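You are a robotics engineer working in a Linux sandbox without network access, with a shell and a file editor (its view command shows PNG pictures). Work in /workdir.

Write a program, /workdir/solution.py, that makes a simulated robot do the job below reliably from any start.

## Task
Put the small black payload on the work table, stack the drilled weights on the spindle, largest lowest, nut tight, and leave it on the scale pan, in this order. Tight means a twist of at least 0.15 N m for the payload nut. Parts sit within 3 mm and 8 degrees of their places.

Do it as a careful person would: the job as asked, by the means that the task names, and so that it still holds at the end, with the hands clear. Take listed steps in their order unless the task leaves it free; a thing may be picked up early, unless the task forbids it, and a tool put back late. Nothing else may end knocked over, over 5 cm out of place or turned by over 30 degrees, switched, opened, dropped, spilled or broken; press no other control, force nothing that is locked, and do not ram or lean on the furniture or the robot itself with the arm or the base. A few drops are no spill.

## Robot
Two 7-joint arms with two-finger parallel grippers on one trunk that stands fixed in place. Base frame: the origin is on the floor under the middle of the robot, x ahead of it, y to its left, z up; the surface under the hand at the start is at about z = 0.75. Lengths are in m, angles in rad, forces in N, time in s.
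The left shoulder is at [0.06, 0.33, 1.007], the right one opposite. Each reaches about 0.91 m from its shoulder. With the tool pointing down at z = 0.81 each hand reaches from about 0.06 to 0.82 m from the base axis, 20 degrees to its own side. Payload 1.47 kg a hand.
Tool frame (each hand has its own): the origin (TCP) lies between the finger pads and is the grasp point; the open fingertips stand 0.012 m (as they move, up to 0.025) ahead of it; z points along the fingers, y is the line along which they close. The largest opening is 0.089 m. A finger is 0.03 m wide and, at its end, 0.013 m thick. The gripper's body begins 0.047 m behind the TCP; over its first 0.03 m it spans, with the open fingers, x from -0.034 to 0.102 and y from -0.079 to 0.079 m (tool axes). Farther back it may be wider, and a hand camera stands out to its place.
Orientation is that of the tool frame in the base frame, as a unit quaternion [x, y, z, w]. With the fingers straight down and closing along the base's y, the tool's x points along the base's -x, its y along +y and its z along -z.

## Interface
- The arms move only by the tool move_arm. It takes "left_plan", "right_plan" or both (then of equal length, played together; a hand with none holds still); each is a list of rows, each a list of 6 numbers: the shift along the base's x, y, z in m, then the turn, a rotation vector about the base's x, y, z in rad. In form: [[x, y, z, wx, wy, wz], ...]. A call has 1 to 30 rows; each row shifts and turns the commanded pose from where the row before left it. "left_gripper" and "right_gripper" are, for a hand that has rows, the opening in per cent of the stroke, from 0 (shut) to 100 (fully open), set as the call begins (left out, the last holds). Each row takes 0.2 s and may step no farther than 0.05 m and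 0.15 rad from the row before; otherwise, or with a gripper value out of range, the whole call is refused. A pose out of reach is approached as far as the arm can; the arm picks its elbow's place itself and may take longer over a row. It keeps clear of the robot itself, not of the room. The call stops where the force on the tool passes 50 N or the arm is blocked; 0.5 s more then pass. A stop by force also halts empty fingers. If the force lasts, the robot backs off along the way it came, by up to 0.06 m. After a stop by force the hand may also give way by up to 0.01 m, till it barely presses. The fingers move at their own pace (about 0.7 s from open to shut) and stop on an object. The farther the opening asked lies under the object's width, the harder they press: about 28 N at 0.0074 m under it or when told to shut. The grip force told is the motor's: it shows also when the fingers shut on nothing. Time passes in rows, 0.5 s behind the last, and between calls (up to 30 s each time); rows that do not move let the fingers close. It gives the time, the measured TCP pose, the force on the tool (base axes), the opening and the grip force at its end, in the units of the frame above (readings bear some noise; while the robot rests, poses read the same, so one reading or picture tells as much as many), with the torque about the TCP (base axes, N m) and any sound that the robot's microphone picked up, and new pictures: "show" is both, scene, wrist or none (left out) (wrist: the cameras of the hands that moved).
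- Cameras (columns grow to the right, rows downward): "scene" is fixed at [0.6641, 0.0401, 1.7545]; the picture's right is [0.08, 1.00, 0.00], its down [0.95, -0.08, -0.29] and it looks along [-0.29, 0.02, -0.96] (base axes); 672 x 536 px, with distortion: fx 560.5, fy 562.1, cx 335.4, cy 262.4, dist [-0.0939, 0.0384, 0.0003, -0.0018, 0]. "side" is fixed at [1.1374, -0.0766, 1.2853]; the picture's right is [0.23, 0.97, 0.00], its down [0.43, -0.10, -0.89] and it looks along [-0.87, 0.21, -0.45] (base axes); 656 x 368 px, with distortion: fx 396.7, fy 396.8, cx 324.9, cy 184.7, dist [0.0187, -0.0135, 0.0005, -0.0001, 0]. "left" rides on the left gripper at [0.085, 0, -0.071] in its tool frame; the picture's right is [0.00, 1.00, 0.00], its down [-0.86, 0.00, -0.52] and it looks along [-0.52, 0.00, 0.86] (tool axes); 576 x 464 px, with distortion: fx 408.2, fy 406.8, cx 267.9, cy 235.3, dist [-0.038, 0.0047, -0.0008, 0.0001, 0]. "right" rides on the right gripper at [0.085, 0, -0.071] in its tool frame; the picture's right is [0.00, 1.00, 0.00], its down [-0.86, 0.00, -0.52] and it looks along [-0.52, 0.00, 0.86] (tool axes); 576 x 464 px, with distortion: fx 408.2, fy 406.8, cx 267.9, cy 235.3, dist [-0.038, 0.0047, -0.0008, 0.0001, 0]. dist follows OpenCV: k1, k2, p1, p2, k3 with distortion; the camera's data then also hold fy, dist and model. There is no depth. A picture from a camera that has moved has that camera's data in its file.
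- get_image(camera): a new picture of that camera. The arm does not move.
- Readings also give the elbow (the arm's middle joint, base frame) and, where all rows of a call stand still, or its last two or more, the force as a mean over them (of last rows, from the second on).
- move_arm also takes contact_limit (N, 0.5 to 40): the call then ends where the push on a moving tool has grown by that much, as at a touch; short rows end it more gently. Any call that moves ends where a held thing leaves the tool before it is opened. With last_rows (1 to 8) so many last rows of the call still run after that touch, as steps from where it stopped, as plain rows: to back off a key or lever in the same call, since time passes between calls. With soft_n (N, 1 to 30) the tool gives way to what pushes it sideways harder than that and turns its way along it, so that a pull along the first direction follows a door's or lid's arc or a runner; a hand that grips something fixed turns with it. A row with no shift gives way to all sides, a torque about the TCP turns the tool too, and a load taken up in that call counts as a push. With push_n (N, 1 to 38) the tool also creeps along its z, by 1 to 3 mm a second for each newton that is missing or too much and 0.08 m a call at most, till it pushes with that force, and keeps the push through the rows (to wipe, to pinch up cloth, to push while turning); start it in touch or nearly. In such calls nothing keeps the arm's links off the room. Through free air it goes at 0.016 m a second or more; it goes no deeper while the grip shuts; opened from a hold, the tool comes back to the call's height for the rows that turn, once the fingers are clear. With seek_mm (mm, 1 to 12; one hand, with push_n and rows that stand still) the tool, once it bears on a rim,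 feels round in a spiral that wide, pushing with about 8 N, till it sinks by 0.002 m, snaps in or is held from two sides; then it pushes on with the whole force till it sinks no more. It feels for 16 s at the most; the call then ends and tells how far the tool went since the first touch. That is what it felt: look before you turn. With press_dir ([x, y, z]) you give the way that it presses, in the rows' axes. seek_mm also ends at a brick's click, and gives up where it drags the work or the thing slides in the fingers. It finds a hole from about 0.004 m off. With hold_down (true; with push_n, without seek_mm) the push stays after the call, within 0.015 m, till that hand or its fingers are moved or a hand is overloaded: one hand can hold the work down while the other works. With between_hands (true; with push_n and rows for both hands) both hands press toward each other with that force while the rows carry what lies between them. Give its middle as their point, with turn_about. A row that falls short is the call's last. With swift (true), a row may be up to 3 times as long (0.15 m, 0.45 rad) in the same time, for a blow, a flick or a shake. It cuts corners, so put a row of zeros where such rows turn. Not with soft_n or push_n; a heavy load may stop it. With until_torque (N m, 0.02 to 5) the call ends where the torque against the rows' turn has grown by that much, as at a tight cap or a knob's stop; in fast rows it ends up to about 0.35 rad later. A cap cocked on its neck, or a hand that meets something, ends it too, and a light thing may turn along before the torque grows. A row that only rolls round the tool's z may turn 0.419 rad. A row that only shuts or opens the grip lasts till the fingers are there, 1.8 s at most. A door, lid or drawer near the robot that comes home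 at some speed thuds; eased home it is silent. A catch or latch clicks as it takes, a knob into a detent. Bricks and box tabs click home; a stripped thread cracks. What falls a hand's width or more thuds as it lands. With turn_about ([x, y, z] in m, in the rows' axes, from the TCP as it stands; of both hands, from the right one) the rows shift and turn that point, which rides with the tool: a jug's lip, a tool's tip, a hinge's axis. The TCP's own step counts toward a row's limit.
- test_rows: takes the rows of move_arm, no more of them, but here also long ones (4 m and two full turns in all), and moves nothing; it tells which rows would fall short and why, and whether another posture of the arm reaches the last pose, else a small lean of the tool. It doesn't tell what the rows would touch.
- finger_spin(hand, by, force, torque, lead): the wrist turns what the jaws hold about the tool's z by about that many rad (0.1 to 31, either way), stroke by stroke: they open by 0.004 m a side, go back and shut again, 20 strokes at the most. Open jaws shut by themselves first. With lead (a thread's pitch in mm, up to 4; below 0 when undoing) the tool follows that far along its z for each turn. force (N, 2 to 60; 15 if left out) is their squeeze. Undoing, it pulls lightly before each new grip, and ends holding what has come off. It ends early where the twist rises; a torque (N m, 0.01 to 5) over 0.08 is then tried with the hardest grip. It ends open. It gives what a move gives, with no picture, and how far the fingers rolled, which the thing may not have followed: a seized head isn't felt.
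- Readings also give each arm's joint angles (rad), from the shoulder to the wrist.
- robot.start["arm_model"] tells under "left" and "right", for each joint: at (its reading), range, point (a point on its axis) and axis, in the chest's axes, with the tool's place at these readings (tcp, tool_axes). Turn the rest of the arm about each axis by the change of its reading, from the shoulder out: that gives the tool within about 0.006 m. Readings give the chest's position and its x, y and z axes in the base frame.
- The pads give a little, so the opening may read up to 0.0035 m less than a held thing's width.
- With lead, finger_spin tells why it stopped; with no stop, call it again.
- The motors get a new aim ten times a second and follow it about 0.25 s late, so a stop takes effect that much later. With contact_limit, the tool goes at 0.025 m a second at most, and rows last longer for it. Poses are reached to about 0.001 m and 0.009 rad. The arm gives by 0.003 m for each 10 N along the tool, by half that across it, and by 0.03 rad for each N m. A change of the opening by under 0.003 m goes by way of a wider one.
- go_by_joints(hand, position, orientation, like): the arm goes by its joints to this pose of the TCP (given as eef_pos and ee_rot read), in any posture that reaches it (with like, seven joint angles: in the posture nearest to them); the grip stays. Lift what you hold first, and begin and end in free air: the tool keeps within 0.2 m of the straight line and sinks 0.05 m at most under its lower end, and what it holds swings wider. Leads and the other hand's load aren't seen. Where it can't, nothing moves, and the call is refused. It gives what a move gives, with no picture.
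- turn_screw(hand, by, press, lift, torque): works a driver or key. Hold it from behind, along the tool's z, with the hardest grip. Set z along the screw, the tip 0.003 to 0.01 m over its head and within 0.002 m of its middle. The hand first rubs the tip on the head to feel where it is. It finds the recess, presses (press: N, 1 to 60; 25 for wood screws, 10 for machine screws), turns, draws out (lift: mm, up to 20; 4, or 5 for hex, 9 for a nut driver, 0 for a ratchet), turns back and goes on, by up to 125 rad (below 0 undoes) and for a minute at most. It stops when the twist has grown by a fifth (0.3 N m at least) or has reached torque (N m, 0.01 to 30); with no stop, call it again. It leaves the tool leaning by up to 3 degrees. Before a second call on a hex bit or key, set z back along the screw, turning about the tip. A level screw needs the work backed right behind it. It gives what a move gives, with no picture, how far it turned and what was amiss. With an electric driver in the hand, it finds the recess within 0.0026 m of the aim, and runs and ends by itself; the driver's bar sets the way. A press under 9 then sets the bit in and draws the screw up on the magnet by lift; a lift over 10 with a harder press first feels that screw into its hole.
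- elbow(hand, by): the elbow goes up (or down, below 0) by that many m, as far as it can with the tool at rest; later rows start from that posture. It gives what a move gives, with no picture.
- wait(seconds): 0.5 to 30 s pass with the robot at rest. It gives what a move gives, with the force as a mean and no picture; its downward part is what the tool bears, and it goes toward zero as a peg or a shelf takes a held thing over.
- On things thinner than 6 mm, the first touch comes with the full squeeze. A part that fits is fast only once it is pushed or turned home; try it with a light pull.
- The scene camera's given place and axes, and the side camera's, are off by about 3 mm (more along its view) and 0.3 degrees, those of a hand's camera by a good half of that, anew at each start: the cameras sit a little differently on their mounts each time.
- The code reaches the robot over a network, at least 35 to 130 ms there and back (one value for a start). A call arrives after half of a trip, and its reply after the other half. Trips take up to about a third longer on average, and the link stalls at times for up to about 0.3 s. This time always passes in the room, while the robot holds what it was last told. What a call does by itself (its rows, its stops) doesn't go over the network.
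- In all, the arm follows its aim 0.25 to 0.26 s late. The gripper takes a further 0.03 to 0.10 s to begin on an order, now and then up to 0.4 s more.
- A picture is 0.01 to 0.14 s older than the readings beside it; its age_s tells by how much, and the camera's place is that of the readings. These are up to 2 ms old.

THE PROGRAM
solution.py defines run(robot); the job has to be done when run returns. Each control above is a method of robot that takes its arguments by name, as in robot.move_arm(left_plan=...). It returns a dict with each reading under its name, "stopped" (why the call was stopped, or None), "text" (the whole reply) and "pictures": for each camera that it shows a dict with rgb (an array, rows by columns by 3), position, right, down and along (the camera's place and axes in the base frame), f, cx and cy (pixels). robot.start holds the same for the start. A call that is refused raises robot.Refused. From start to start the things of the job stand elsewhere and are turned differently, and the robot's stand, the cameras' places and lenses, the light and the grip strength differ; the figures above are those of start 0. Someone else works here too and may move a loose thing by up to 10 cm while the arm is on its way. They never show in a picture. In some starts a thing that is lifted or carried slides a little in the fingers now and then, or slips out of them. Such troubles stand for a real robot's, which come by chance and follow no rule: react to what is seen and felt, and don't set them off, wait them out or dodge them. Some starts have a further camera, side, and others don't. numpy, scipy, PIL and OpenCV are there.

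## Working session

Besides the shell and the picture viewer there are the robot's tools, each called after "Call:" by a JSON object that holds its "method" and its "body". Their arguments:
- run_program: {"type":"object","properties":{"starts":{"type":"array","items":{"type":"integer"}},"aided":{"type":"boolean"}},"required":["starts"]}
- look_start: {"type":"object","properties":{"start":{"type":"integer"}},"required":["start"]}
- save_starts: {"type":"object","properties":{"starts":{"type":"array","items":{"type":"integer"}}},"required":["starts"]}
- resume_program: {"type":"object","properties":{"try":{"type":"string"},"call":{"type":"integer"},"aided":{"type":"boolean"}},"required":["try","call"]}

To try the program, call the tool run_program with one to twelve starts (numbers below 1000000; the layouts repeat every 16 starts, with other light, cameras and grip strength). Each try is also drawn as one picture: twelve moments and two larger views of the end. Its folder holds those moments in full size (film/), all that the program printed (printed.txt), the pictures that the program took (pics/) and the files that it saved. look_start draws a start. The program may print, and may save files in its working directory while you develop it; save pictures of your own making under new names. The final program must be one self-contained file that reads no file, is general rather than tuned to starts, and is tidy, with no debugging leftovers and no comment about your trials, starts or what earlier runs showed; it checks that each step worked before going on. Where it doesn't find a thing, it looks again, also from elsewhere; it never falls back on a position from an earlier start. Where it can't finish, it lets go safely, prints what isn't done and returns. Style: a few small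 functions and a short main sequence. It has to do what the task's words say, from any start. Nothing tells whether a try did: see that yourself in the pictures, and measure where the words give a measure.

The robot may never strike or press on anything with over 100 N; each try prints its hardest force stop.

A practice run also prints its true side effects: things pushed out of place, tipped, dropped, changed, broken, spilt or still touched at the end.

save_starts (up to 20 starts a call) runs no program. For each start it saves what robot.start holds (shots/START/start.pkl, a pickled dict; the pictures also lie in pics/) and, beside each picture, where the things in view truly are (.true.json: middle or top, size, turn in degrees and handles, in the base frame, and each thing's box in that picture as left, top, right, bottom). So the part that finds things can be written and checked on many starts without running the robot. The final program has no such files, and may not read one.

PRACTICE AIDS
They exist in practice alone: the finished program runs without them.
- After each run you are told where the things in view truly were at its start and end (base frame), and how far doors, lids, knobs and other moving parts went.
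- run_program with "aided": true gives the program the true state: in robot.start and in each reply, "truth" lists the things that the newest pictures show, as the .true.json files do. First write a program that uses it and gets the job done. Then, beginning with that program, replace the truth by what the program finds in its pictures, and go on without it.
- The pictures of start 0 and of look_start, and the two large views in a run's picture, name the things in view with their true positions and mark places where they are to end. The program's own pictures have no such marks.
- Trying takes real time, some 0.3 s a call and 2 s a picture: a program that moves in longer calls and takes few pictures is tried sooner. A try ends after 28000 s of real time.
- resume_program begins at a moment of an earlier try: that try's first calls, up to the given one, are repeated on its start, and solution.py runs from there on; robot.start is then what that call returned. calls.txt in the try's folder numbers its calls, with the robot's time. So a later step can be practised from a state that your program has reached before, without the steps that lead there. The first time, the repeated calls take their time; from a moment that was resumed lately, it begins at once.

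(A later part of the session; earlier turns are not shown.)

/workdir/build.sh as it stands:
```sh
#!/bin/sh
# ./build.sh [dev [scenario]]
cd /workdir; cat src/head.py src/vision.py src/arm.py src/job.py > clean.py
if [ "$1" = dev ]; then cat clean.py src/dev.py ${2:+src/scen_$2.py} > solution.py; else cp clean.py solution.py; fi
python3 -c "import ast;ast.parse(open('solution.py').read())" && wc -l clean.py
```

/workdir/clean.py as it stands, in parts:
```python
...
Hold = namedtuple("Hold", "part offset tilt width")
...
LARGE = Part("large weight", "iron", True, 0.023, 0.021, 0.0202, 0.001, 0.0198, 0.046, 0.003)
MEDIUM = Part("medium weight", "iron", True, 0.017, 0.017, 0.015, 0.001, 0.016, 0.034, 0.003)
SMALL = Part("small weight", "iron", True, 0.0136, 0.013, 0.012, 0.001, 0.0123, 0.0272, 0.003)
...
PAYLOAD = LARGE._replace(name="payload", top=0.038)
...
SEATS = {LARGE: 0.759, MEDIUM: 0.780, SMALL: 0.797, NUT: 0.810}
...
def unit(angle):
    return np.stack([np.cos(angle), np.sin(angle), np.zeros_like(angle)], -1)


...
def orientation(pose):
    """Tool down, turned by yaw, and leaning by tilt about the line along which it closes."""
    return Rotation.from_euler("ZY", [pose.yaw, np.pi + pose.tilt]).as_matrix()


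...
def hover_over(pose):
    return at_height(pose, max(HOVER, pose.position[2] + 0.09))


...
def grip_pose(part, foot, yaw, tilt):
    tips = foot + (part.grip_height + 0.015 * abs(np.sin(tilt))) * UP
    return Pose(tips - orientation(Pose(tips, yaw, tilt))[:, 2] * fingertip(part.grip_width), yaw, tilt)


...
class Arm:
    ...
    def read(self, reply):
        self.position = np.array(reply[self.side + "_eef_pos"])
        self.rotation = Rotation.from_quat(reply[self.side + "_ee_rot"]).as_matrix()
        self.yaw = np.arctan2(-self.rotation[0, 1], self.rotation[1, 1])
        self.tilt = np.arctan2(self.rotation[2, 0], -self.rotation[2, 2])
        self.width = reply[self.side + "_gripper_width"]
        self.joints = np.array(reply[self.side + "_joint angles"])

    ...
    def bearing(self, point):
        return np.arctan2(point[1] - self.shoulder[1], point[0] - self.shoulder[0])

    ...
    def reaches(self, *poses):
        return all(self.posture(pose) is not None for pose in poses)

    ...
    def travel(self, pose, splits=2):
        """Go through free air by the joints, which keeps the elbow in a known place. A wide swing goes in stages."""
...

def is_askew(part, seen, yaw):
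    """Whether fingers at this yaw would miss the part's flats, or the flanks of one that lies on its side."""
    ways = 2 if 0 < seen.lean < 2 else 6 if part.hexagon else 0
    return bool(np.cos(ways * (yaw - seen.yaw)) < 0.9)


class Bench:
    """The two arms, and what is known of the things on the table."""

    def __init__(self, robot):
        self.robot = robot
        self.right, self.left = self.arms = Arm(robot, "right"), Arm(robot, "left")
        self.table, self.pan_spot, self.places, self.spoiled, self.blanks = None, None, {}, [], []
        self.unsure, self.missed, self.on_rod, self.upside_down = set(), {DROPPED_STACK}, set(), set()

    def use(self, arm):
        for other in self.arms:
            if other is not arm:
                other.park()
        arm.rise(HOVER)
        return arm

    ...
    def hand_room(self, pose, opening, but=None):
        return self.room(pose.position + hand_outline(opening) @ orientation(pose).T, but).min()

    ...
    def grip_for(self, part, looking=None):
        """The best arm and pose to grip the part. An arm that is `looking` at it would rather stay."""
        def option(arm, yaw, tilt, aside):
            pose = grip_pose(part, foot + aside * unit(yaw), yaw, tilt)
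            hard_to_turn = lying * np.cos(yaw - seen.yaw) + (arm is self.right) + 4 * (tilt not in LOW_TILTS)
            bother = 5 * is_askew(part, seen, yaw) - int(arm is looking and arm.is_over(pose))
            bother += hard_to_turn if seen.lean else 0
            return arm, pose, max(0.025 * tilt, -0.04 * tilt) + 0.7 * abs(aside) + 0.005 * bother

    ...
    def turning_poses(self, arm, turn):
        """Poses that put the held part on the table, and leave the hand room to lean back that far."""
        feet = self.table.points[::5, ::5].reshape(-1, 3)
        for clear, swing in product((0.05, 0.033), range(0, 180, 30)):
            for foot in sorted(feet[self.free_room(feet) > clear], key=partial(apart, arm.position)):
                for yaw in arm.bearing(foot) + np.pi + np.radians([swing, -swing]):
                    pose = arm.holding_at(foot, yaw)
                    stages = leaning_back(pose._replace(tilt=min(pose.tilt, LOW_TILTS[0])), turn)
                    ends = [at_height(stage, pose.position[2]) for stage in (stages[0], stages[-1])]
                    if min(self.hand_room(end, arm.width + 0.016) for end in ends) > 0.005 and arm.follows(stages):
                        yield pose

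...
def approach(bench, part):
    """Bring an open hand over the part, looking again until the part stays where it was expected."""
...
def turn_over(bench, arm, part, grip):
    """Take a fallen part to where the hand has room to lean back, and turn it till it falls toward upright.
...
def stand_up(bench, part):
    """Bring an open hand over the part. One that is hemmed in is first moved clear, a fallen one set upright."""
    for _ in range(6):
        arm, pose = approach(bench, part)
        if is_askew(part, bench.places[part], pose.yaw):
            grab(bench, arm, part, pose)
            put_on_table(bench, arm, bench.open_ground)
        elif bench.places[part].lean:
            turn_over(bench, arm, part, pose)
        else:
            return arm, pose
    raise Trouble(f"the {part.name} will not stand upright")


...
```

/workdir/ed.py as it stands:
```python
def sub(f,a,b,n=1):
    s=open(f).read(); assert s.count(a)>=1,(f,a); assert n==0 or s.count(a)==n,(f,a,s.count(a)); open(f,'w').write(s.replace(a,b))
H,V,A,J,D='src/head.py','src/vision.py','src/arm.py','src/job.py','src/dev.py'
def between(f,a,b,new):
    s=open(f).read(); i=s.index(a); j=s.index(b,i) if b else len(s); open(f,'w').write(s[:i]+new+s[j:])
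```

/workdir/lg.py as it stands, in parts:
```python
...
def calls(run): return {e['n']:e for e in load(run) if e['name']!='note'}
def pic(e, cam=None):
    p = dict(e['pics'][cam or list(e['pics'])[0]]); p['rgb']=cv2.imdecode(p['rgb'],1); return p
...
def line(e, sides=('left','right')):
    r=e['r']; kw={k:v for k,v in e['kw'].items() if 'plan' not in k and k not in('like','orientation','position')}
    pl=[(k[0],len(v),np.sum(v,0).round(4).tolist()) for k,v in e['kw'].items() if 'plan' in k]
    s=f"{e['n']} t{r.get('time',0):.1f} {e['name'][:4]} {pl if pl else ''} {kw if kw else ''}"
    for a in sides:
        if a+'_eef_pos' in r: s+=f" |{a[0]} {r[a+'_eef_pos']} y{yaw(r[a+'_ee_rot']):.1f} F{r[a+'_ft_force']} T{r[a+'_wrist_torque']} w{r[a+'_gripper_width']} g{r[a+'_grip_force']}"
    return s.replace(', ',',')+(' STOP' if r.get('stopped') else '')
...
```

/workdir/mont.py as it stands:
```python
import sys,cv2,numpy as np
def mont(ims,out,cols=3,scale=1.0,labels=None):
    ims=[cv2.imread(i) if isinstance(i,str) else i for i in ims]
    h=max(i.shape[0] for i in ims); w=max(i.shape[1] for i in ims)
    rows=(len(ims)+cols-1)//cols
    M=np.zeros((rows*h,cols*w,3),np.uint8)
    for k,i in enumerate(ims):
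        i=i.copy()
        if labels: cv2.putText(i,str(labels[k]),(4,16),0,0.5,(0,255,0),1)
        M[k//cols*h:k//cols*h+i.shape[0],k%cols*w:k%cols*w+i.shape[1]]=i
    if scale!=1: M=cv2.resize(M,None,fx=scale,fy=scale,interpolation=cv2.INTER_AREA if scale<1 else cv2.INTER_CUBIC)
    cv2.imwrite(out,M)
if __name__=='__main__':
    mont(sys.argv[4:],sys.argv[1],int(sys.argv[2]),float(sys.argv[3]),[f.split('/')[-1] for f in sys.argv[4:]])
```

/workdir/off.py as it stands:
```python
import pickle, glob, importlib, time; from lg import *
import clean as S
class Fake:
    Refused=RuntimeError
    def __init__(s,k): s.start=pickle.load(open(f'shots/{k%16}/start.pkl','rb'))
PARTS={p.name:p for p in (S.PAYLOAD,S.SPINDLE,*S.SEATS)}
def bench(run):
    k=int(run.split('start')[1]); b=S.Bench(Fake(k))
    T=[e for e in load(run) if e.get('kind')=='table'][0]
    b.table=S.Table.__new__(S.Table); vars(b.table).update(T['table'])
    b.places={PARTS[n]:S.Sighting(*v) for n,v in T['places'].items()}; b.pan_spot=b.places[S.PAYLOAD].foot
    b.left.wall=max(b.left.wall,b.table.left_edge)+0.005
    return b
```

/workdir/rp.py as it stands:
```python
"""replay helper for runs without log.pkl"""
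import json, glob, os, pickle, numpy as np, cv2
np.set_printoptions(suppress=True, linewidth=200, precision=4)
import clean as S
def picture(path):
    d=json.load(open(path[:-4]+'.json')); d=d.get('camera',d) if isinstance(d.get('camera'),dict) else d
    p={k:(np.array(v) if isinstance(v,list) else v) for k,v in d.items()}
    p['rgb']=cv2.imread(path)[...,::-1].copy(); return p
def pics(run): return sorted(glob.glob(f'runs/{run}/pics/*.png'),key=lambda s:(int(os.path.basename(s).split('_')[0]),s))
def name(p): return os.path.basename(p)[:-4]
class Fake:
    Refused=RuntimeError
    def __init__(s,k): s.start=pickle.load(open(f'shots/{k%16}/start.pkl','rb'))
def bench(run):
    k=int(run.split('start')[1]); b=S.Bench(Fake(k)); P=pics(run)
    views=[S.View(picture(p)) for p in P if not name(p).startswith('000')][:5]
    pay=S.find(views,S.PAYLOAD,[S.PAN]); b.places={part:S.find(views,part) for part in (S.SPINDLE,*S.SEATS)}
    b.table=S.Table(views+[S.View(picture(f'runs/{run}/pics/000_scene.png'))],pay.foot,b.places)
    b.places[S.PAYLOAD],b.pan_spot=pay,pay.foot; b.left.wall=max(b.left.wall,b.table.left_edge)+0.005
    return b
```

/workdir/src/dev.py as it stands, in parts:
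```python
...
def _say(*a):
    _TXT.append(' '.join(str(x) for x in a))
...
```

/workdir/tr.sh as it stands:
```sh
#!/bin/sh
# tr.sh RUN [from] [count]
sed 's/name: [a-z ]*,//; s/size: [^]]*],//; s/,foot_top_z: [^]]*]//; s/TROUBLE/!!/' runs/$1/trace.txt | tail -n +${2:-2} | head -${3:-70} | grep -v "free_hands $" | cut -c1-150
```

```bash
cd /workdir; for s in 10 8 0; do echo "######## $s"; ./tr.sh 039_start$s 2 200 | grep -v "skim\|route\|put_on_table \[" | cut -c1-130; done
```

```text
######## 10
15 t35 approach (pay,l,([0.593,0.221,0.883]),yaw,188,tilt,0,room,34.2,([3.5,-1.7],0.0,0),lean,0,(1.12))
18 t44 take_hold (pay,[0.3,0.9,26.0],46.0,,([3.5,-1.7],0.0,0))
  ! 22 move_arm stopped in row 9 (left hand): the held thing left the tool; the commanded pose is now the measured one [(heard,thu
22 t55 put_on_table !! the payload slipped out of the fingers
22 t55 clear_pan !! the payload slipped out of the fingers
38 t106 approach (pay,l,([0.728,0.25 ,0.776]),yaw,132,tilt,0,room,8.0,([0.3,-4.0],0.0,0),lean,0,(1.46))
41 t120 take_hold (pay,[-1.1,0.2,26.4],46.2,,([0.3,-4.0],0.0,0))
48 t130 clear_pan 
===== small weight
51 t137 approach (sma,l,([0.701,0.144,0.78 ]),yaw,211,tilt,-8,room,-8.0,([2.8,-0.2],0.0,0),lean,0,(0.69))
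   -- {centre: [0.695,0.142,0.756],yaw: 91.0,tilt: 0}
60 t158 approach (sma,l,([0.701,0.144,0.78 ]),yaw,211,tilt,-8,room,-8.0,([2.9,0.3],0.0,0),lean,0,(0.7))
64 t171 take_hold (sma,[0.4,2.1,30.9],27.1,,([2.6,-0.6],0.0,0))
   end {centre: [0.718,0.138,0.756],yaw: 131.0,tilt: 0}
===== medium weight
74 t190 approach (med,l,([ 0.592,-0.01 , 0.777]),yaw,81,tilt,0,room,28.0,([-3.2,-2.1],0.0,0),lean,0,(0.93))
79 t204 take_hold (med,[-0.0,1.2,28.0],38.9,loose,([-3.2,-2.1],0.0,0))
   -- {centre: [0.595,-0.008,0.758],yaw: 21.0,tilt: 0}
97 t245 approach (med,l,([ 0.594,-0.005, 0.777]),yaw,89,tilt,0,room,28.0,([-2.0,-1.5],0.0,0),lean,0,(0.93))
101 t260 take_hold (med,[-0.2,1.9,28.0],34.0,,([-1.7,-1.2],0.0,0))
   end {centre: [0.594,-0.003,0.758],yaw: 29.0,tilt: 0}
===== large weight
111 t277 approach (lar,l,([0.444,0.001,0.778]),yaw,113,tilt,-8,room,8.0,([-0.8,-2.9],0.0,0),lean,0,(0.97))
116 t292 take_hold (lar,[-0.4,-0.7,29.2],53.1,loose,([-0.8,-2.9],0.0,0))
   -- {centre: [0.496,0.03,0.76],yaw: 112.0,tilt: 0}
127 t312 approach (lar,l,([0.499,0.019,0.778]),yaw,112,tilt,-8,room,-8.0,([-0.6,-2.6],0.0,0),lean,0,(0.78))
131 t327 take_hold (lar,[-6.3,1.8,28.6],45.9,,([-0.7,-2.1],0.0,0))
  ! 133 move_arm stopped in row 5 (left hand): the held thing left the tool; the commanded pose is now the measured one []
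133 t332 put_on_table !! the large weight slipped out of the fingers
149 t371 approach (lar,l,([0.507,0.004,0.781]),yaw,298,tilt,32,room,4.0,([1.2,2.5],0.0,0),lean,0,(0.79))
153 t389 take_hold !! the large weight sits badly in the fingers
158 t397 approach (lar,l,([0.491,0.003,0.781]),yaw,238,tilt,32,room,-8.0,([3.0,0.6],0.0,0),lean,0,(0.85))
162 t414 take_hold !! the large weight sits badly in the fingers
170 t433 approach (lar,l,([0.492,0.009,0.778]),yaw,57,tilt,-8,room,-12.0,([-2.7,-0.1],0.0,0),lean,0,(0.83))
174 t450 take_hold (lar,[-6.5,1.7,30.1],46.0,,([-2.4,-0.2],0.0,0))
   end {centre: [0.498,-0.004,0.76],yaw: 117.0,tilt: 0}
===== payload
184 t473 approach (pay,l,([0.735,0.227,0.776]),yaw,131,tilt,0,room,12.0,([-0.1,-4.1],0.0,0),lean,0,(1.45))
189 t496 take_hold (pay,[-0.1,-0.1,25.3],46.0,loose,([-0.1,-4.1],0.0,0))
189 t496 turn_over !! no room to turn the payload over
   -- {centre: [0.735,0.23,0.768],yaw: 11.0,tilt: 0}
199 t525 approach (pay,l,([0.735,0.226,0.776]),yaw,131,tilt,0,room,12.0,([0.2,-3.9],0.0,0),lean,0,(1.45))
202 t542 take_hold (pay,[-0.6,0.9,26.7],46.0,,([0.2,-3.9],0.0,0))
   end {centre: [0.735,0.23,0.768],yaw: 11.0,tilt: 0}
cpu 200
######## 8
15 t38 approach (pay,l,([0.659,0.182,0.883]),yaw,175,tilt,0,room,36.0,([2.3,0.2],0.0,0),lean,0,(1.19))
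18 t46 take_hold (pay,[-0.1,-0.3,26.5],45.9,,([2.3,0.2],0.0,0))
25 t68 clear_pan 
===== small weight
28 t78 approach (sma,l,([ 0.611,-0.038, 0.778]),yaw,100,tilt,0,room,12.0,([0.4,-1.3],0.0,0),lean,0,(0.86))
   -- {centre: [0.61,-0.031,0.756],yaw: -19.0,tilt: 0}
32 t87 approach (sma,l,([ 0.612,-0.038, 0.778]),yaw,100,tilt,0,room,12.0,([0.6,-1.5],0.0,0),lean,0,(0.83))
36 t101 take_hold (sma,[-4.8,-0.6,28.4],27.2,,([1.5,-2.6],0.0,0))
   end {centre: [0.599,-0.034,0.756],yaw: -20.0,tilt: 0}
===== medium weight
46 t117 approach (med,l,([ 0.507,-0.066, 0.777]),yaw,96,tilt,0,room,15.8,([1.3,-1.0],0.0,0),lean,0,(0.97))
51 t131 take_hold (med,[0.7,-0.2,28.3],38.8,loose,([1.3,-1.0],0.0,0))
   -- {centre: [0.512,-0.059,0.758],yaw: -122.0,tilt: 0}
66 t162 approach (med,l,([ 0.512,-0.06 , 0.777]),yaw,58,tilt,0,room,20.0,([0.4,-0.9],0.0,0),lean,0,(0.97))
70 t174 take_hold (med,[1.2,-0.7,28.1],34.1,,([-0.9,-2.2],0.0,0))
   end {centre: [0.513,-0.058,0.758],yaw: -123.0,tilt: 0}
===== large weight
80 t190 approach (lar,l,([ 0.426,-0.046, 0.776]),yaw,79,tilt,0,room,24.3,([0.8,-1.2],0.0,0),lean,0,(0.98))
85 t204 take_hold (lar,[0.9,-0.4,28.4],53.4,loose,([0.8,-1.2],0.0,0))
   -- {centre: [0.474,0.3,0.76],yaw: -61.0,tilt: 0}
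97 t238 approach (lar,r,([0.459,0.3  ,0.78 ]),yaw,359,tilt,-22,room,12.0,([-0.4,0.2],0.0,0),lean,0,(0.72))
101 t250 take_hold (lar,[-5.3,1.2,36.1],46.2,,([3.3,1.1],0.0,0))
   end {centre: [0.438,0.298,0.76],yaw: -40.0,tilt: 0}
===== payload
111 t269 approach (pay,r,([0.401,0.211,0.776]),yaw,14,tilt,0,room,24.3,([-1.4,0.1],0.0,0),lean,0,(1.43))
116 t286 take_hold (pay,[1.7,-0.1,28.8],45.7,loose,([-1.4,0.1],0.0,0))
136 t316 turn_over ((1.4),{centre: [0.357,0.213,0.773],yaw: -10.0,tilt: 82})
REFUSED go_by_joints it found no way there; nothing moved
142 t327 approach (pay,l,([0.36 ,0.223,0.779]),yaw,245,tilt,-16,room,37.9,([6.8,17.8],15.0,82),lean,82,(0.59))
147 t346 take_hold (pay,[-13.1,-0.1,32.2],53.3,loose,([-5.9,-9.4],15.0,82))
167 t373 turn_over (False,{centre: [0.394,0.262,0.773],yaw: -5.0,tilt: 82})
   -- {centre: [0.394,0.262,0.773],yaw: -5.0,tilt: 82}
182 t425 approach (pay,r,([0.391,0.254,0.779]),yaw,70,tilt,-16,room,11.3,([6.2,17.4],15.0,82),lean,82,(0.61))
186 t441 take_hold (pay,[-18.7,0.2,35.0],53.3,loose,([6.2,17.4],15.0,82))
207 t471 turn_over (0.0,{centre: [0.372,0.2,0.768],yaw: -151.0,tilt: 0})
210 t479 approach (pay,r,([0.373,0.201,0.776]),yaw,269,tilt,0,room,28.0,([1.0,1.5],0.0,0),lean,0,(1.39))
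213 t498 take_hold (pay,[-0.4,-0.0,25.3],45.9,,([1.0,1.5],0.0,0))
   end {centre: [0.376,0.203,0.768],yaw: -151.0,tilt: 0}
cpu 126
######## 0
15 t36 approach (pay,l,([0.496,0.223,0.883]),yaw,190,tilt,0,room,35.8,([3.5,1.5],0.0,0),lean,0,(1.12))
18 t46 take_hold (pay,[-0.4,-0.2,26.4],46.2,,([3.5,1.5],0.0,0))
25 t65 clear_pan 
===== small weight
28 t71 approach (sma,l,([0.478,0.002,0.778]),yaw,88,tilt,0,room,24.0,([1.0,-2.9],0.0,0),lean,0,(0.97))
33 t86 take_hold (sma,[1.0,-0.1,31.7],31.7,loose,([1.0,-2.9],0.0,0))
   -- {centre: [0.574,0.332,0.756],yaw: -92.0,tilt: 0}
43 t109 approach (sma,l,([0.581,0.335,0.782]),yaw,28,tilt,24,room,-8.0,([-1.7,-2.1],0.0,0),lean,0,(0.66))
47 t122 take_hold (sma,[-5.8,-1.5,31.6],27.1,,([0.3,-1.8],0.0,0))
   end {centre: [0.615,0.333,0.756],yaw: -92.0,tilt: 0}
===== medium weight
57 t144 approach (med,l,([0.622,0.077,0.777]),yaw,144,tilt,0,room,8.0,([3.1,-0.6],0.0,0),lean,0,(0.86))
62 t158 take_hold (med,[0.9,0.3,28.0],38.6,loose,([3.1,-0.6],0.0,0))
   -- {centre: [0.581,0.062,0.758],yaw: 124.0,tilt: 0}
72 t176 approach (med,l,([0.592,0.064,0.781]),yaw,184,tilt,-16,room,4.0,([4.1,1.9],0.0,0),lean,0,(0.72))
76 t188 take_hold (med,[0.6,-1.0,31.9],34.1,,([3.1,1.5],0.0,0))
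   end {centre: [0.622,0.067,0.758],yaw: 124.0,tilt: 0}
===== large weight
86 t212 approach (lar,l,([ 0.365,-0.013, 0.776]),yaw,94,tilt,0,room,17.9,([0.8,-2.4],0.0,0),lean,0,(0.99))
91 t226 take_hold (lar,[0.9,0.6,27.9],53.1,loose,([0.8,-2.4],0.0,0))
   -- {centre: [0.369,0.029,0.76],yaw: -6.0,tilt: 0}
102 t245 approach (lar,l,([0.375,0.019,0.778]),yaw,114,tilt,-8,room,-8.0,([2.4,-1.8],0.0,0),lean,0,(0.8))
106 t258 take_hold (lar,[-5.4,-0.8,28.7],46.0,,([1.5,-1.9],0.0,0))
   end {centre: [0.375,-0.002,0.76],yaw: -6.0,tilt: 0}
===== payload
116 t278 approach (pay,l,([0.64 ,0.221,0.776]),yaw,190,tilt,0,room,36.0,([3.5,1.9],0.0,0),lean,0,(1.37))
121 t296 take_hold (pay,[1.5,0.1,29.1],46.2,loose,([3.5,1.9],0.0,0))
141 t324 turn_over ((1.4),{centre: [0.691,0.193,0.773],yaw: 4.0,tilt: 82})
144 t334 approach (pay,l,([0.687,0.199,0.779]),yaw,289,tilt,-16,room,40.0,([3.0,-14.6],15.0,82),lean,82,(0.74))
149 t355 take_hold (pay,[-12.3,0.4,33.5],53.3,loose,([-6.6,13.8],15.0,82))
169 t384 turn_over (False,{centre: [0.703,0.236,0.773],yaw: 96.0,tilt: 82})
   -- {centre: [0.703,0.236,0.773],yaw: 96.0,tilt: 82}
183 t438 approach (pay,l,([0.697,0.233,0.779]),yaw,20,tilt,-16,room,8.0,([14.4,4.1],15.0,82),lean,82,(0.74))
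187 t452 take_hold (pay,[-13.1,-0.8,31.7],53.3,loose,([14.4,4.1],15.0,82))
206 t480 turn_over (0.0,{centre: [0.677,0.245,0.768],yaw: -128.0,tilt: 0})
209 t487 approach (pay,l,([0.68 ,0.245,0.776]),yaw,172,tilt,0,room,52.7,([3.4,0.3],0.0,0),lean,0,(1.41))
212 t502 take_hold (pay,[-1.3,0.2,25.4],46.0,,([3.4,0.3],0.0,0))
   end {centre: [0.653,0.244,0.768],yaw: -128.0,tilt: 0}
cpu 114
```

```bash
cd /workdir; cat > t_a2.py <<'E'
from lg import *
from mont import mont
C=calls('039_start10'); ns=[n for n in (149,153,162,174) ]
mont([pic(C[n])['rgb'][...,::-1].copy() for n in ns],'viz/a.png',4,0.75,ns)
for n in range(150,154): print(line(C[n],('left',)))
E
./py t_a2.py; cat t_turn.py
```

```text
150 t380.1 move [('l',1,[0.0036,-0.0004,0.0,0.0,0.0,0.0])]  |l [0.5068,0.0046,0.9409] y298.3 F[-0.1,-0.4,-0.1] T[-0.02,0.0,0.01] w0.0618 g0.0
151 t387.0 move [('l',30,[0.0,0.0,-0.1594,0.0,0.0,0.0])] {'contact_limit': 5} |l [0.5055,0.0043,0.7805] y298.3 F[-0.1,0.0,0.4] T[0.03,0.03,0.02] w0.0618 g0.1
152 t388.5 move [('l',1,[0.0,0.0,0.0,0.0,0.0,0.0])] {'left_gripper': 0.0} |l [0.5056,0.0049,0.7808] y298.2 F[-0.5,-0.1,-1.1] T[-0.04,0.04,-0.01] w0.0465 g28.1
153 t389.2 move [('l',1,[0.0,0.0,0.0,0.0,0.0,0.0])] {'show': 'wrist'} |l [0.5056,0.0049,0.7808] y298.2 F[-0.8,0.3,-0.4] T[-0.04,-0.03,0.03] w0.0465 g27.6
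from off import *
for run in ['022_start%d'%k for k in (2,3,5,9,10,12,14,15)]+['024_start8']:
    b=bench(run); out=[]
    for arm in b.arms:
        f=b.places.pop(S.MEDIUM,None) or f; p=S.grip_pose(S.MEDIUM,f.foot,1,np.radians(-16)); arm.position=p.position; arm.width=0.046
        arm.held=S.Hold(S.MEDIUM,S.orientation(p).T@(f.foot-p.position),p.tilt); t=time.time()
        q=next(b.turning_poses(arm,np.radians(int(sys.argv[1]))),None)
        out.append((arm.side[0],q and (q.position.round(2).tolist(),round(np.degrees(q.yaw-arm.bearing(q.position)-np.pi))),round(time.time()-t,1)))
    print(run,out,flush=True)
```

View /workdir/viz/a.png

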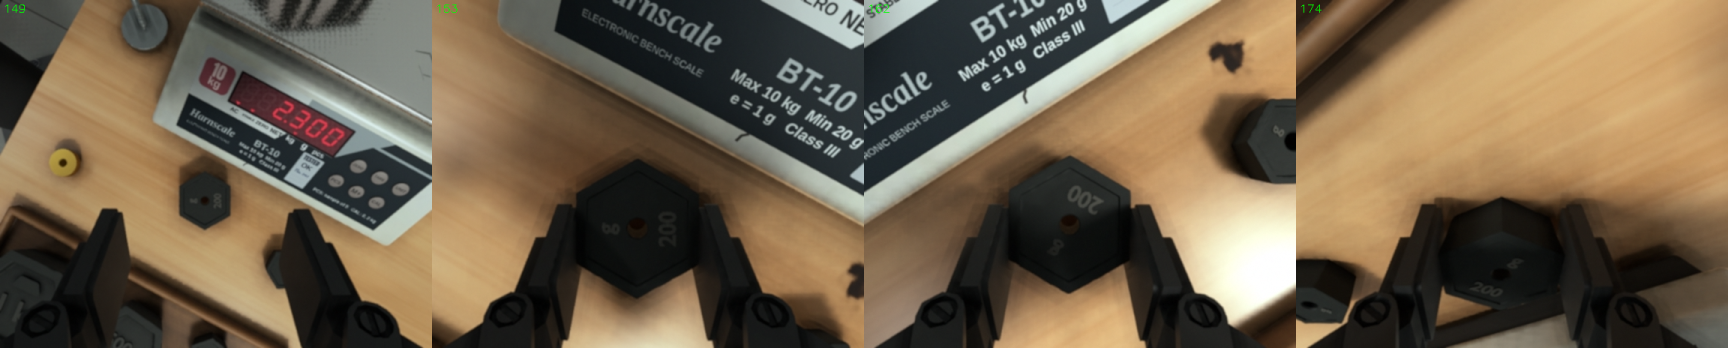

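```bash
cd /workdir; python3 - <<'E'
import glob,re,collections
st=collections.defaultdict(list)
for f in sorted(glob.glob('runs/0[23]*/trace.txt')):
    L=open(f).read().splitlines()
    for i,l in enumerate(L):
        m=re.search(r'approach \((lar|med|sma|nut),.*tilt,(-?\d+),.*lean,0,',l)
        if m:
            nxt=[x for x in L[i+1:i+9] if 'TROUBLE' in x or 'slip_on' in x or 'approach' in x][:1]
            res='ok' if nxt and nxt[0].strip().endswith('slip_on') else 'badly' if nxt and 'badly' in nxt[0] else 'shifted' if nxt and 'shifted' in nxt[0] else 'other'
            st[int(m[2])].append(res+('' if res in('ok','other') else ' '+m[1]+f[5:17]))
for k in sorted(st): print(k,dict(collections.Counter(st[k])))
E
cat > t91.py <<'E'
from rp import *
from mont import mont
run='038_start91'; P=[p for p in pics(run)]
for p in P:
    d=picture(p); n=name(p)
    if 'scene' in n or 'side' in n: continue
    if 60<int(n[:3])<125: print(n,d['position'].round(3),round(np.degrees(np.arccos(-d['along'][2]))),end=' | ')
E
./py t91.py
cat > t_turn2.py <<'E'
from off import *
import os
from multiprocessing import Pool
runs={}
for d in sorted(glob.glob('runs/0[23]*_*')):
    if os.path.exists(d+'/log.pkl') and 29<=int(d[5:8])<39: runs[int(d.split('start')[1])%16]=d[5:]
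def work(run):
    b=bench(run); out=[]; f=b.places.pop(S.PAYLOAD).foot*[1,1,0]+[0.14,0,S.TABLE]
    for arm in b.arms:
      for w,turn in ((0.053,52),(0.046,76)):
        p=S.grip_pose(S.PAYLOAD,f,1,np.radians(-16)); arm.position=p.position; arm.width=w
        arm.held=S.Hold(S.PAYLOAD,S.orientation(p).T@(f-p.position),p.tilt,w); t=time.time()
        q=next(b.turning_poses(arm,np.radians(turn)),None)
        out.append(f"{arm.side[0]}{turn} "+(f"{q.position[:2].round(2)} {np.degrees(q.yaw-arm.bearing(q.position)-np.pi):.0f}" if q else 'NONE')+f" {time.time()-t:.0f}s")
    return run[4:].ljust(8)+' | '.join(out)
if __name__=='__main__':
    for l in Pool(2).map(work,[runs[k] for k in sorted(runs)]): print(l)
E
echo; OMP_NUM_THREADS=1 timeout 550 ./py t_turn2.py
```

```text
-22 {'other': 1}
-16 {'other': 2, 'ok': 3}
-8 {'ok': 26, 'other': 17, 'badly nut034_start54/': 1}
0 {'ok': 156, 'other': 88, 'badly nut025_start9/t': 1, 'badly nut027_start15/': 2}
8 {'ok': 23, 'other': 10}
24 {'ok': 2, 'other': 2}
32 {'other': 2, 'badly lar029_start21/': 1, 'ok': 1, 'shifted med033_start53/': 1, 'badly lar035_start67/': 1, 'badly lar039_start10/': 2}
061_right [ 0.47  -0.018  0.951] 31 | 063_right [ 0.566 -0.045  0.951] 31 | 066_right [0.405 0.138 0.951] 31 | 068_right [0.42  0.039 0.95 ] 31 | 074_left [ 0.414 -0.06   1.021] 31 | 076_left [ 0.416 -0.05   0.951] 31 | 079_left [ 0.399 -0.149  0.951] 31 | 081_left [0.564 0.032 0.95 ] 31 | 084_left [0.467 0.006 0.95 ] 31 | 088_left [0.363 0.017 1.045] 1 | 094_left [0.361 0.016 0.886] 1 | 099_left [ 0.403 -0.053  1.006] 1 | 108_left [0.34  0.011 1.042] 1 | 113_left [ 0.248 -0.048  0.998] 39 | 118_left [ 0.248 -0.048  0.836] 39 | 123_left [ 0.368 -0.063  0.954] 39 | 
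start64 r52 [0.68 0.01] 89 5s | r76 [0.24 0.09] -150 20s | l52 [0.69 0.2 ] 0 0s | l76 [0.66 0.21] -59 2s
start65 r52 [0.4  0.21] 30 1s | r76 NONE 10s | l52 [0.4  0.29] 89 3s | l76 [0.4  0.31] 89 8s
start66 r52 [ 0.65 -0.04] -30 4s | r76 [0.34 0.05] 59 16s | l52 [0.76 0.25] 89 6s | l76 [0.34 0.02] 0 8s
start3  r52 [0.61 0.  ] 0 1s | r76 [0.31 0.02] -59 4s | l52 [ 0.61 -0.  ] 0 2s | l76 [0.68 0.21] -59 2s
start4  r52 [ 0.63 -0.02] 0 18s | r76 NONE 24s | l52 [0.67 0.2 ] 0 0s | l76 [0.66 0.21] -59 2s
start53 r52 [0.24 0.13] 59 12s | r76 NONE 12s | l52 [0.69 0.28] 0 0s | l76 [0.68 0.27] -59 1s
start70 r52 [ 0.65 -0.06] 0 1s | r76 [0.3  0.03] 59 4s | l52 [0.3  0.01] 0 1s | l76 [0.3  0.09] 149 6s
start55 r52 [0.28 0.23] 0 11s | r76 [0.28 0.23] 0 7s | l52 [0.72 0.22] 60 2s | l76 [0.72 0.23] 89 2s
start56 r52 [0.38 0.19] 0 1s | r76 [0.38 0.21] 0 1s | l52 [0.38 0.13] -59 2s | l76 [0.38 0.13] -59 2s
start57 r52 [0.34 0.19] 0 1s | r76 [0.34 0.23] 0 1s | l52 [0.34 0.19] -59 3s | l76 [0.34 0.24] 59 2s
start74 r52 NONE 16s | r76 NONE 13s | l52 [0.76 0.27] 89 3s | l76 [0.74 0.33] 89 3s
start59 r52 [0.64 0.03] 60 5s | r76 NONE 22s | l52 [0.69 0.22] 0 0s | l76 [0.66 0.21] -59 2s
start60 r52 [0.35 0.02] -59 5s | r76 [0.35 0.02] -59 4s | l52 [0.69 0.26] -30 2s | l76 [0.68 0.21] -59 2s
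start13 r52 [0.36 0.07] 59 6s | r76 [0.34 0.09] 59 17s | l52 [0.76 0.25] -89 6s | l76 [0.34 0.17] 119 22s
start78 r52 [0.31 0.12] -59 18s | r76 [0.31 0.12] -59 12s | l52 [0.69 0.32] 0 0s | l76 [0.68 0.33] 59 1s
start79 r52 [0.61 0.02] -30 3s | r76 [0.24 0.23] 0 8s | l52 [0.71 0.26] 30 1s | l76 [0.68 0.23] -59 1s
```

```bash
cd /workdir; cat > /tmp/e5.py <<'E'
from ed import *
between(J,'def is_askew(','class Bench:','''def is_makeshift(part, seen, pose):
    """Whether this grip only serves to move the part: it misses the flats or flanks, or looks through the hole."""
    ways = 2 if 0 < seen.lean < 2 else 6 if part.hexagon else 0
    return bool(np.cos(ways * (pose.yaw - seen.yaw)) < 0.9 or part in SEATS and pose.tilt > 0.5)


''')
sub(J,'5 * is_askew(part, seen, yaw)','5 * is_makeshift(part, seen, pose)')
sub(J,'if is_askew(part, bench.places[part], pose.yaw):','if is_makeshift(part, bench.places[part], pose):')
E
./py /tmp/e5.py; ./build.sh; cat > t_turn2.py <<'E'
from off import *
import os
from multiprocessing import Pool
runs={}
for d in sorted(glob.glob('runs/0[23]*_*')):
    if os.path.exists(d+'/log.pkl') and 29<=int(d[5:8])<39: runs[int(d.split('start')[1])%16]=d[5:]
def work(run):
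    b=bench(run); out=[]; f=b.places.pop(S.PAYLOAD).foot*[1,1,0]+[0.14,0,S.TABLE]; arm=b.left
    for w,turn,tilt,wrong in ((0.053,52,-16,0),(0.046,76,-16,0),(0.046,76,0,0),(0.053,76,-16,1),(0.053,52,0,1)):
        p=S.grip_pose(S.PAYLOAD,f,1,np.radians(tilt)); arm.position=p.position; arm.width=w
        arm.held=S.Hold(S.PAYLOAD,S.orientation(p).T@(f-p.position),p.tilt,w); t=time.time()
        poses=(q._replace(yaw=q.yaw+np.pi*wrong) for q in b.turning_poses(arm,np.radians(turn)))
        q=next((q for q in poses if b.hand_room(q,w+0.016)>0.005 and arm.reaches(q,S.hover_over(q))),None)
        out.append(f"{turn} {tilt}{'w'*wrong} "+(f"{q.position[:2].round(2)}" if q else 'NONE')+f" {time.time()-t:.0f}s")
    return run[4:].ljust(8)+' | '.join(out)
if __name__=='__main__':
    for l in Pool(2).map(work,[runs[k] for k in sorted(runs)]): print(l)
E
OMP_NUM_THREADS=1 timeout 570 ./py t_turn2.py
```

```text
1172 clean.py
start64 52 -16 [0.66 0.22] 1s | 76 -16 [0.66 0.21] 1s | 76 0 [0.66 0.2 ] 1s | 76 -16w [0.66 0.21] 1s | 52 0w [0.68 0.2 ] 1s
start65 52 -16 [0.4  0.29] 2s | 76 -16 [0.4  0.31] 4s | 76 0 [0.4 0.3] 5s | 76 -16w [0.4  0.31] 5s | 52 0w [0.4  0.18] 4s
start66 52 -16 [0.74 0.31] 5s | 76 -16 [0.34 0.02] 6s | 76 0 [0.34 0.02] 7s | 76 -16w [0.34 0.07] 17s | 52 0w [0.74 0.3 ] 5s
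start3  52 -16 [0.68 0.27] 5s | 76 -16 [0.68 0.21] 2s | 76 0 [0.68 0.2 ] 2s | 76 -16w [0.68 0.21] 2s | 52 0w [0.7  0.26] 2s
start4  52 -16 [0.67 0.2 ] 0s | 76 -16 [0.66 0.21] 1s | 76 0 [0.66 0.2 ] 1s | 76 -16w [0.66 0.21] 1s | 52 0w [0.66 0.22] 1s
start53 52 -16 [0.69 0.28] 1s | 76 -16 [0.68 0.27] 1s | 76 0 [0.68 0.28] 1s | 76 -16w [0.68 0.27] 1s | 52 0w [0.68 0.28] 1s
start70 52 -16 [0.3  0.01] 1s | 76 -16 [0.28 0.11] 10s | 76 0 [0.3  0.06] 5s | 76 -16w [0.3  0.09] 4s | 52 0w [0.72 0.18] 2s
start55 52 -16 [0.72 0.23] 3s | 76 -16 [0.72 0.23] 2s | 76 0 [0.72 0.22] 2s | 76 -16w [0.72 0.23] 2s | 52 0w [0.72 0.22] 2s
start56 52 -16 [0.38 0.13] 2s | 76 -16 [0.38 0.13] 2s | 76 0 [0.36 0.2 ] 2s | 76 -16w [0.38 0.13] 2s | 52 0w [0.38 0.2 ] 2s
start57 52 -16 [0.34 0.24] 4s | 76 -16 [0.34 0.24] 2s | 76 0 NONE 18s | 76 -16w NONE 20s | 52 0w [0.36 0.3 ] 22s
start74 52 -16 [0.74 0.33] 4s | 76 -16 [0.74 0.33] 3s | 76 0 NONE 11s | 76 -16w [0.74 0.33] 2s | 52 0w [0.74 0.3 ] 3s
start59 52 -16 [0.66 0.22] 2s | 76 -16 [0.66 0.21] 2s | 76 0 [0.66 0.2 ] 1s | 76 -16w [0.66 0.21] 1s | 52 0w [0.68 0.22] 1s
start60 52 -16 [0.69 0.26] 1s | 76 -16 [0.68 0.21] 1s | 76 0 [0.68 0.2 ] 1s | 76 -16w [0.68 0.21] 2s | 52 0w [0.7  0.24] 1s
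start13 52 -16 [0.36 0.07] 9s | 76 -16 [0.34 0.17] 19s | 76 0 [0.34 0.16] 15s | 76 -16w [0.34 0.17] 14s | 52 0w [0.74 0.3 ] 4s
start78 52 -16 [0.69 0.32] 3s | 76 -16 [0.68 0.33] 1s | 76 0 [0.68 0.32] 1s | 76 -16w [0.68 0.33] 1s | 52 0w [0.68 0.32] 2s
start79 52 -16 [0.61 0.02] 3s | 76 -16 [0.68 0.23] 1s | 76 0 [0.7  0.26] 2s | 76 -16w [0.68 0.23] 2s | 52 0w [0.7  0.26] 2s
```

```bash
cd /workdir; cat > /tmp/e6.py <<'E'
from ed import *
sub(J,'''        feet = self.table.points[::5, ::5].reshape(-1, 3)
        for clear, swing in product((0.05, 0.033), range(0, 180, 30)):
''','''        for (step, clear), swing in product(((5, 0.05), (5, 0.033), (2, 0.033)), range(0, 180, 30)):
            feet = self.table.points[::step, ::step].reshape(-1, 3)
''')
E
./py /tmp/e6.py; ./build.sh; sed -i 's/\[runs\[k\] for k in sorted(runs)\]/[runs[9],runs[10]]/' t_turn2.py; OMP_NUM_THREADS=1 timeout 570 ./py t_turn2.py
```

```text
1172 clean.py
start57 52 -16 [0.34 0.24] 3s | 76 -16 [0.34 0.24] 3s | 76 0 [0.33 0.1 ] 45s | 76 -16w [ 0.3  -0.01] 55s | 52 0w [0.36 0.3 ] 21s
start74 52 -16 [0.74 0.33] 3s | 76 -16 [0.74 0.33] 1s | 76 0 [0.34 0.36] 25s | 76 -16w [0.74 0.33] 2s | 52 0w [0.74 0.3 ] 2s
```

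```bash
cd /workdir; cat > src/scen_inv.py <<'E'


def _lay(bench, part):
    bench.missed.add(part)
    for k in range(3):
        approach(bench, part)
        seen = bench.places[part]
        if seen.lean > 2: return
        bench.places[part] = seen._replace(lean=np.pi) if not seen.lean else seen._replace(foot=seen.foot + 0.03 * unit(seen.yaw), yaw=seen.yaw + np.pi, lean=1.9)
        arm, pose = bench.grip_for(part)
        bench.use(arm).travel(hover_over(pose))
        turn_over(bench, arm, part, pose)
_cp = clear_pan; _did = set()
def clear_pan(bench):
    _cp(bench)
    if PAYLOAD not in _did:
        _did.add(PAYLOAD); _say('=== lay'); _lay(bench, PAYLOAD); _say('=== laid', _TRUTH['small black payload']); _cp(bench)
_rk = Bench.ranked
def _ranked(b, options, part, but):
    if part in (LARGE, MEDIUM, SMALL) and but is part and part not in _did:
        seen = b.places[part]; options = [o for o in options if is_makeshift(part, seen, o[1]) and (part is not MEDIUM or o[1].tilt > 0.5)]
    return _rk(b, options, part, but)
Bench.ranked = _ranked
_gr = grab
def grab(bench, arm, part, grip):
    _did.add(part); _gr(bench, arm, part, grip)
E
./build.sh dev inv
```

```text
1172 clean.py
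```

Call:
{"method": "run_program", "body": {"starts": [8,9,3], "aided": true}}

```text
start 8: the program ran to its end; ended at 965 s after 433 calls; force stops 0; side effects: none; picture: runs/040_start8/film.png
truly, at the start (base frame, m): small black payload middle [0.657, 0.182, 0.875], turned -5.0 degrees; work table top [0.757, -0.2, 0.75], turned 0.0 degrees; scale pan top [0.661, 0.185, 0.857], turned -13.0 degrees; payload spindle middle [0.396, 0.058, 0.785], turned -10.0 degrees; large drilled weight middle [0.425, -0.045, 0.76], turned 19.0 degrees; medium drilled weight middle [0.506, -0.065, 0.758], turned -84.0 degrees; small drilled weight middle [0.61, -0.031, 0.756], turned -19.0 degrees; payload nut middle [0.671, -0.06, 0.757], turned -138.0 degrees; two kilo iron weight middle [0.548, 0.204, 0.879], turned 23.0 degrees; scale power switch middle [0.484, 0.187, 0.805], turned to 12.0 degrees (shut -12.0, open 12.0); steel scale pan middle [0.607, 0.197, 0.851], turned -12.0 degrees; one kilo iron weight middle [0.4, -0.186, 0.773], turned 4.0 degrees; five hundred gram iron weight middle [0.496, -0.178, 0.769], turned -6.0 degrees; bench scale middle [0.601, 0.171, 0.802], turned -12.0 degrees; zero key middle [0.621, 0.06, 0.821], slid to -0.0 (shut 0.0, open 0.001); wooden weight tray middle [0.49, -0.185, 0.758], turned 0.0 degrees
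truly, at the end (base frame, m): small black payload middle [0.403, 0.218, 0.768], turned 68.0 degrees; work table top [0.757, -0.2, 0.75], turned 0.0 degrees; scale pan top [0.661, 0.185, 0.857], turned -13.0 degrees; payload spindle middle [0.646, 0.184, 0.892], turned 38.0 degrees; large drilled weight middle [0.646, 0.184, 0.877], turned 7.0 degrees; medium drilled weight middle [0.647, 0.183, 0.896], turned -156.0 degrees; small drilled weight middle [0.647, 0.184, 0.911], turned -39.0 degrees; payload nut middle [0.646, 0.184, 0.924], turned -119.0 degrees; lid middle [0.37, -0.535, 0.96], turned -55.0 degrees; water bottle middle [0.37, -0.535, 0.856], turned -55.0 degrees; two kilo iron weight middle [0.548, 0.204, 0.879], turned 23.0 degrees; steel scale pan middle [0.607, 0.197, 0.851], turned -12.0 degrees; zero key middle [0.621, 0.06, 0.821], slid to -0.0 (shut 0.0, open 0.001); tare key middle [0.639, 0.056, 0.821], slid to -0.0 (shut 0.0, open 0.001); unit key middle [0.657, 0.052, 0.821], slid to -0.0 (shut 0.0, open 0.001); ballast tub middle [0.478, -0.512, 0.793], turned 28.0 degrees
truly, parts that move: scale power switch turns from -12 (shut) to 12 (open) degrees: 12 at the start, 12 to 12 on the way, 12 at the end; zero key slides from 0 (shut) to 1 (open) mm: -0 at the start, -0 to -0 on the way, -0 at the end; pieces key slides from 0 (shut) to 1 (open) mm: -0 at the start, -0 to -0 on the way, -0 at the end; tare key slides from 0 (shut) to 1 (open) mm: -0 at the start, -0 to -0 on the way, -0 at the end; unit key slides from 0 (shut) to 1 (open) mm: -0 at the start, -0 to -0 on the way, -0 at the end; memory plus key slides from 0 (shut) to 1 (open) mm: -0 at the start, -0 to -0 on the way, -0 at the end; cal key slides from 0 (shut) to 1 (open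) mm: -0 at the start, -0 to -0 on the way, -0 at the end
Could not put the payload on the table: the fingers missed the payload.
The nut is tight: 0.25 N m.
Done.

start 9: the program ran to its end; ended at 739 s after 330 calls; force stops 0; side effects: none; picture: runs/040_start9/film.png
truly, at the start (base frame, m): small black payload middle [0.625, 0.194, 0.875], turned -9.0 degrees; work table top [0.707, -0.2, 0.75], turned 0.0 degrees; scale pan top [0.63, 0.197, 0.857], turned -17.0 degrees; payload spindle middle [0.332, 0.033, 0.785], turned -41.0 degrees; large drilled weight middle [0.384, -0.064, 0.76], turned 60.0 degrees; medium drilled weight middle [0.49, -0.039, 0.758], turned -80.0 degrees; small drilled weight middle [0.565, -0.042, 0.756], turned -20.0 degrees; payload nut middle [0.663, -0.09, 0.757], turned 139.0 degrees; one kilo iron weight middle [0.35, -0.186, 0.773], turned 4.0 degrees; two kilo iron weight middle [0.518, 0.225, 0.879], turned 19.0 degrees; five hundred gram iron weight middle [0.446, -0.178, 0.769], turned -6.0 degrees; wooden weight tray middle [0.44, -0.185, 0.758], turned 0.0 degrees; two hundred gram iron weight middle [0.518, -0.21, 0.766], turned 10.0 degrees; hundred gram iron weight middle [0.518, -0.156, 0.764], turned -12.0 degrees; lid middle [0.32, -0.535, 0.96], turned -55.0 degrees; scale power switch middle [0.453, 0.214, 0.805], turned to 12.0 degrees (shut -12.0, open 12.0)
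truly, at the end (base frame, m): small black payload middle [0.369, 0.229, 0.768], turned -109.0 degrees; work table top [0.707, -0.2, 0.75], turned 0.0 degrees; scale pan top [0.63, 0.197, 0.857], turned -17.0 degrees; payload spindle middle [0.628, 0.19, 0.892], turned 19.0 degrees; large drilled weight middle [0.628, 0.19, 0.877], turned 122.0 degrees; medium drilled weight middle [0.628, 0.191, 0.896], turned -20.0 degrees; small drilled weight middle [0.628, 0.19, 0.911], turned -73.0 degrees; payload nut middle [0.628, 0.19, 0.924], turned 171.0 degrees; lid middle [0.32, -0.535, 0.96], turned -55.0 degrees; water bottle middle [0.32, -0.535, 0.856], turned -55.0 degrees; two kilo iron weight middle [0.518, 0.225, 0.879], turned 19.0 degrees; steel scale pan middle [0.576, 0.213, 0.851], turned -17.0 degrees; ballast tub middle [0.428, -0.512, 0.793], turned 28.0 degrees; unit key middle [0.614, 0.065, 0.821], slid to -0.0 (shut 0.0, open 0.001); tare key middle [0.597, 0.07, 0.821], slid to -0.0 (shut 0.0, open 0.001); lab beaker middle [0.468, -0.362, 0.797], turned 65.0 degrees
truly, parts that move: scale power switch turns from -12 (shut) to 12 (open) degrees: 12 at the start, 12 to 12 on the way, 12 at the end; zero key slides from 0 (shut) to 1 (open) mm: -0 at the start, -0 to -0 on the way, -0 at the end; unit key slides from 0 (shut) to 1 (open) mm: -0 at the start, -0 to -0 on the way, -0 at the end; tare key slides from 0 (shut) to 1 (open) mm: -0 at the start, -0 to -0 on the way, -0 at the end; pieces key slides from 0 (shut) to 1 (open) mm: -0 at the start, -0 to -0 on the way, -0 at the end; memory plus key slides from 0 (shut) to 1 (open) mm: -0 at the start, -0 to -0 on the way, -0 at the end; cal key slides from 0 (shut) to 1 (open) mm: -0 at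 the start, -0 to -0 on the way, -0 at the end; weight case lid turns from 0 (shut) to 105 (open) degrees: -0 at the start, -0 to -0 on the way, -0 at the end
Could not put the payload on the table: no way to carry the payload.
Could not free the hands: no way to carry the payload.
Could not free the hands: no way to carry the payload.
Could not free the hands: no way to carry the payload.
The nut is tight: 0.24 N m.
Done.

start 3: the program ran to its end; ended at 1024 s after 470 calls; force stops 0; side effects: none; picture: runs/040_start3/film.png
truly, at the start (base frame, m): small black payload middle [0.512, 0.266, 0.875], turned 9.0 degrees; work table top [0.707, -0.15, 0.75], turned 0.0 degrees; scale pan top [0.516, 0.271, 0.857], turned 1.0 degrees; payload spindle middle [0.376, -0.003, 0.785], turned -121.0 degrees; large drilled weight middle [0.289, 0.192, 0.76], turned -21.0 degrees; medium drilled weight middle [0.538, 0.043, 0.758], turned -12.0 degrees; small drilled weight middle [0.684, 0.056, 0.756], turned 106.0 degrees; payload nut middle [0.672, -0.08, 0.757], turned 146.0 degrees; two kilo iron weight middle [0.401, 0.262, 0.879], turned 37.0 degrees; one kilo iron weight middle [0.35, -0.136, 0.773], turned 4.0 degrees; five hundred gram iron weight middle [0.446, -0.128, 0.769], turned -6.0 degrees; wooden weight tray middle [0.44, -0.135, 0.758], turned 0.0 degrees; hundred gram iron weight middle [0.518, -0.106, 0.764], turned -12.0 degrees; two hundred gram iron weight middle [0.518, -0.16, 0.766], turned 10.0 degrees; steel scale pan middle [0.46, 0.27, 0.851], turned 1.0 degrees; lab beaker middle [0.468, -0.312, 0.797], turned 65.0 degrees
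truly, at the end (base frame, m): small black payload middle [0.681, 0.156, 0.768], turned -105.0 degrees; work table top [0.707, -0.15, 0.75], turned 0.0 degrees; scale pan top [0.516, 0.271, 0.857], turned 1.0 degrees; payload spindle middle [0.512, 0.267, 0.892], turned 165.0 degrees; large drilled weight middle [0.512, 0.268, 0.877], turned -75.0 degrees; medium drilled weight middle [0.512, 0.268, 0.896], turned -87.0 degrees; small drilled weight middle [0.512, 0.267, 0.911], turned 141.0 degrees; payload nut middle [0.512, 0.267, 0.924], turned 42.0 degrees; lid middle [0.32, -0.485, 0.96], turned -55.0 degrees; water bottle middle [0.32, -0.485, 0.856], turned -55.0 degrees; ballast tub middle [0.428, -0.462, 0.793], turned 28.0 degrees; lab beaker middle [0.468, -0.312, 0.797], turned 65.0 degrees
truly, parts that move: scale power switch turns from -12 (shut) to 12 (open) degrees: 12 at the start, 12 to 12 on the way, 12 at the end; zero key slides from 0 (shut) to 1 (open) mm: -0 at the start, -0 to -0 on the way, -0 at the end; tare key slides from 0 (shut) to 1 (open) mm: -0 at the start, -0 to -0 on the way, -0 at the end; unit key slides from 0 (shut) to 1 (open) mm: -0 at the start, -0 to -0 on the way, -0 at the end; pieces key slides from 0 (shut) to 1 (open) mm: -0 at the start, -0 to -0 on the way, -0 at the end; memory plus key slides from 0 (shut) to 1 (open) mm: -0 at the start, -0 to -0 on the way, -0 at the end; cal key slides from 0 (shut) to 1 (open) mm: -0 at the start, -0 to -0 on the way, -0 at the end; weight case lid turns from 0 (shut) to 105 (open) degrees: -0 at the start, -0 to -0 on the way, -0 at the end
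Could not put the payload on the table: the fingers missed the payload.
The nut is tight: 0.26 N m.
Done.
```

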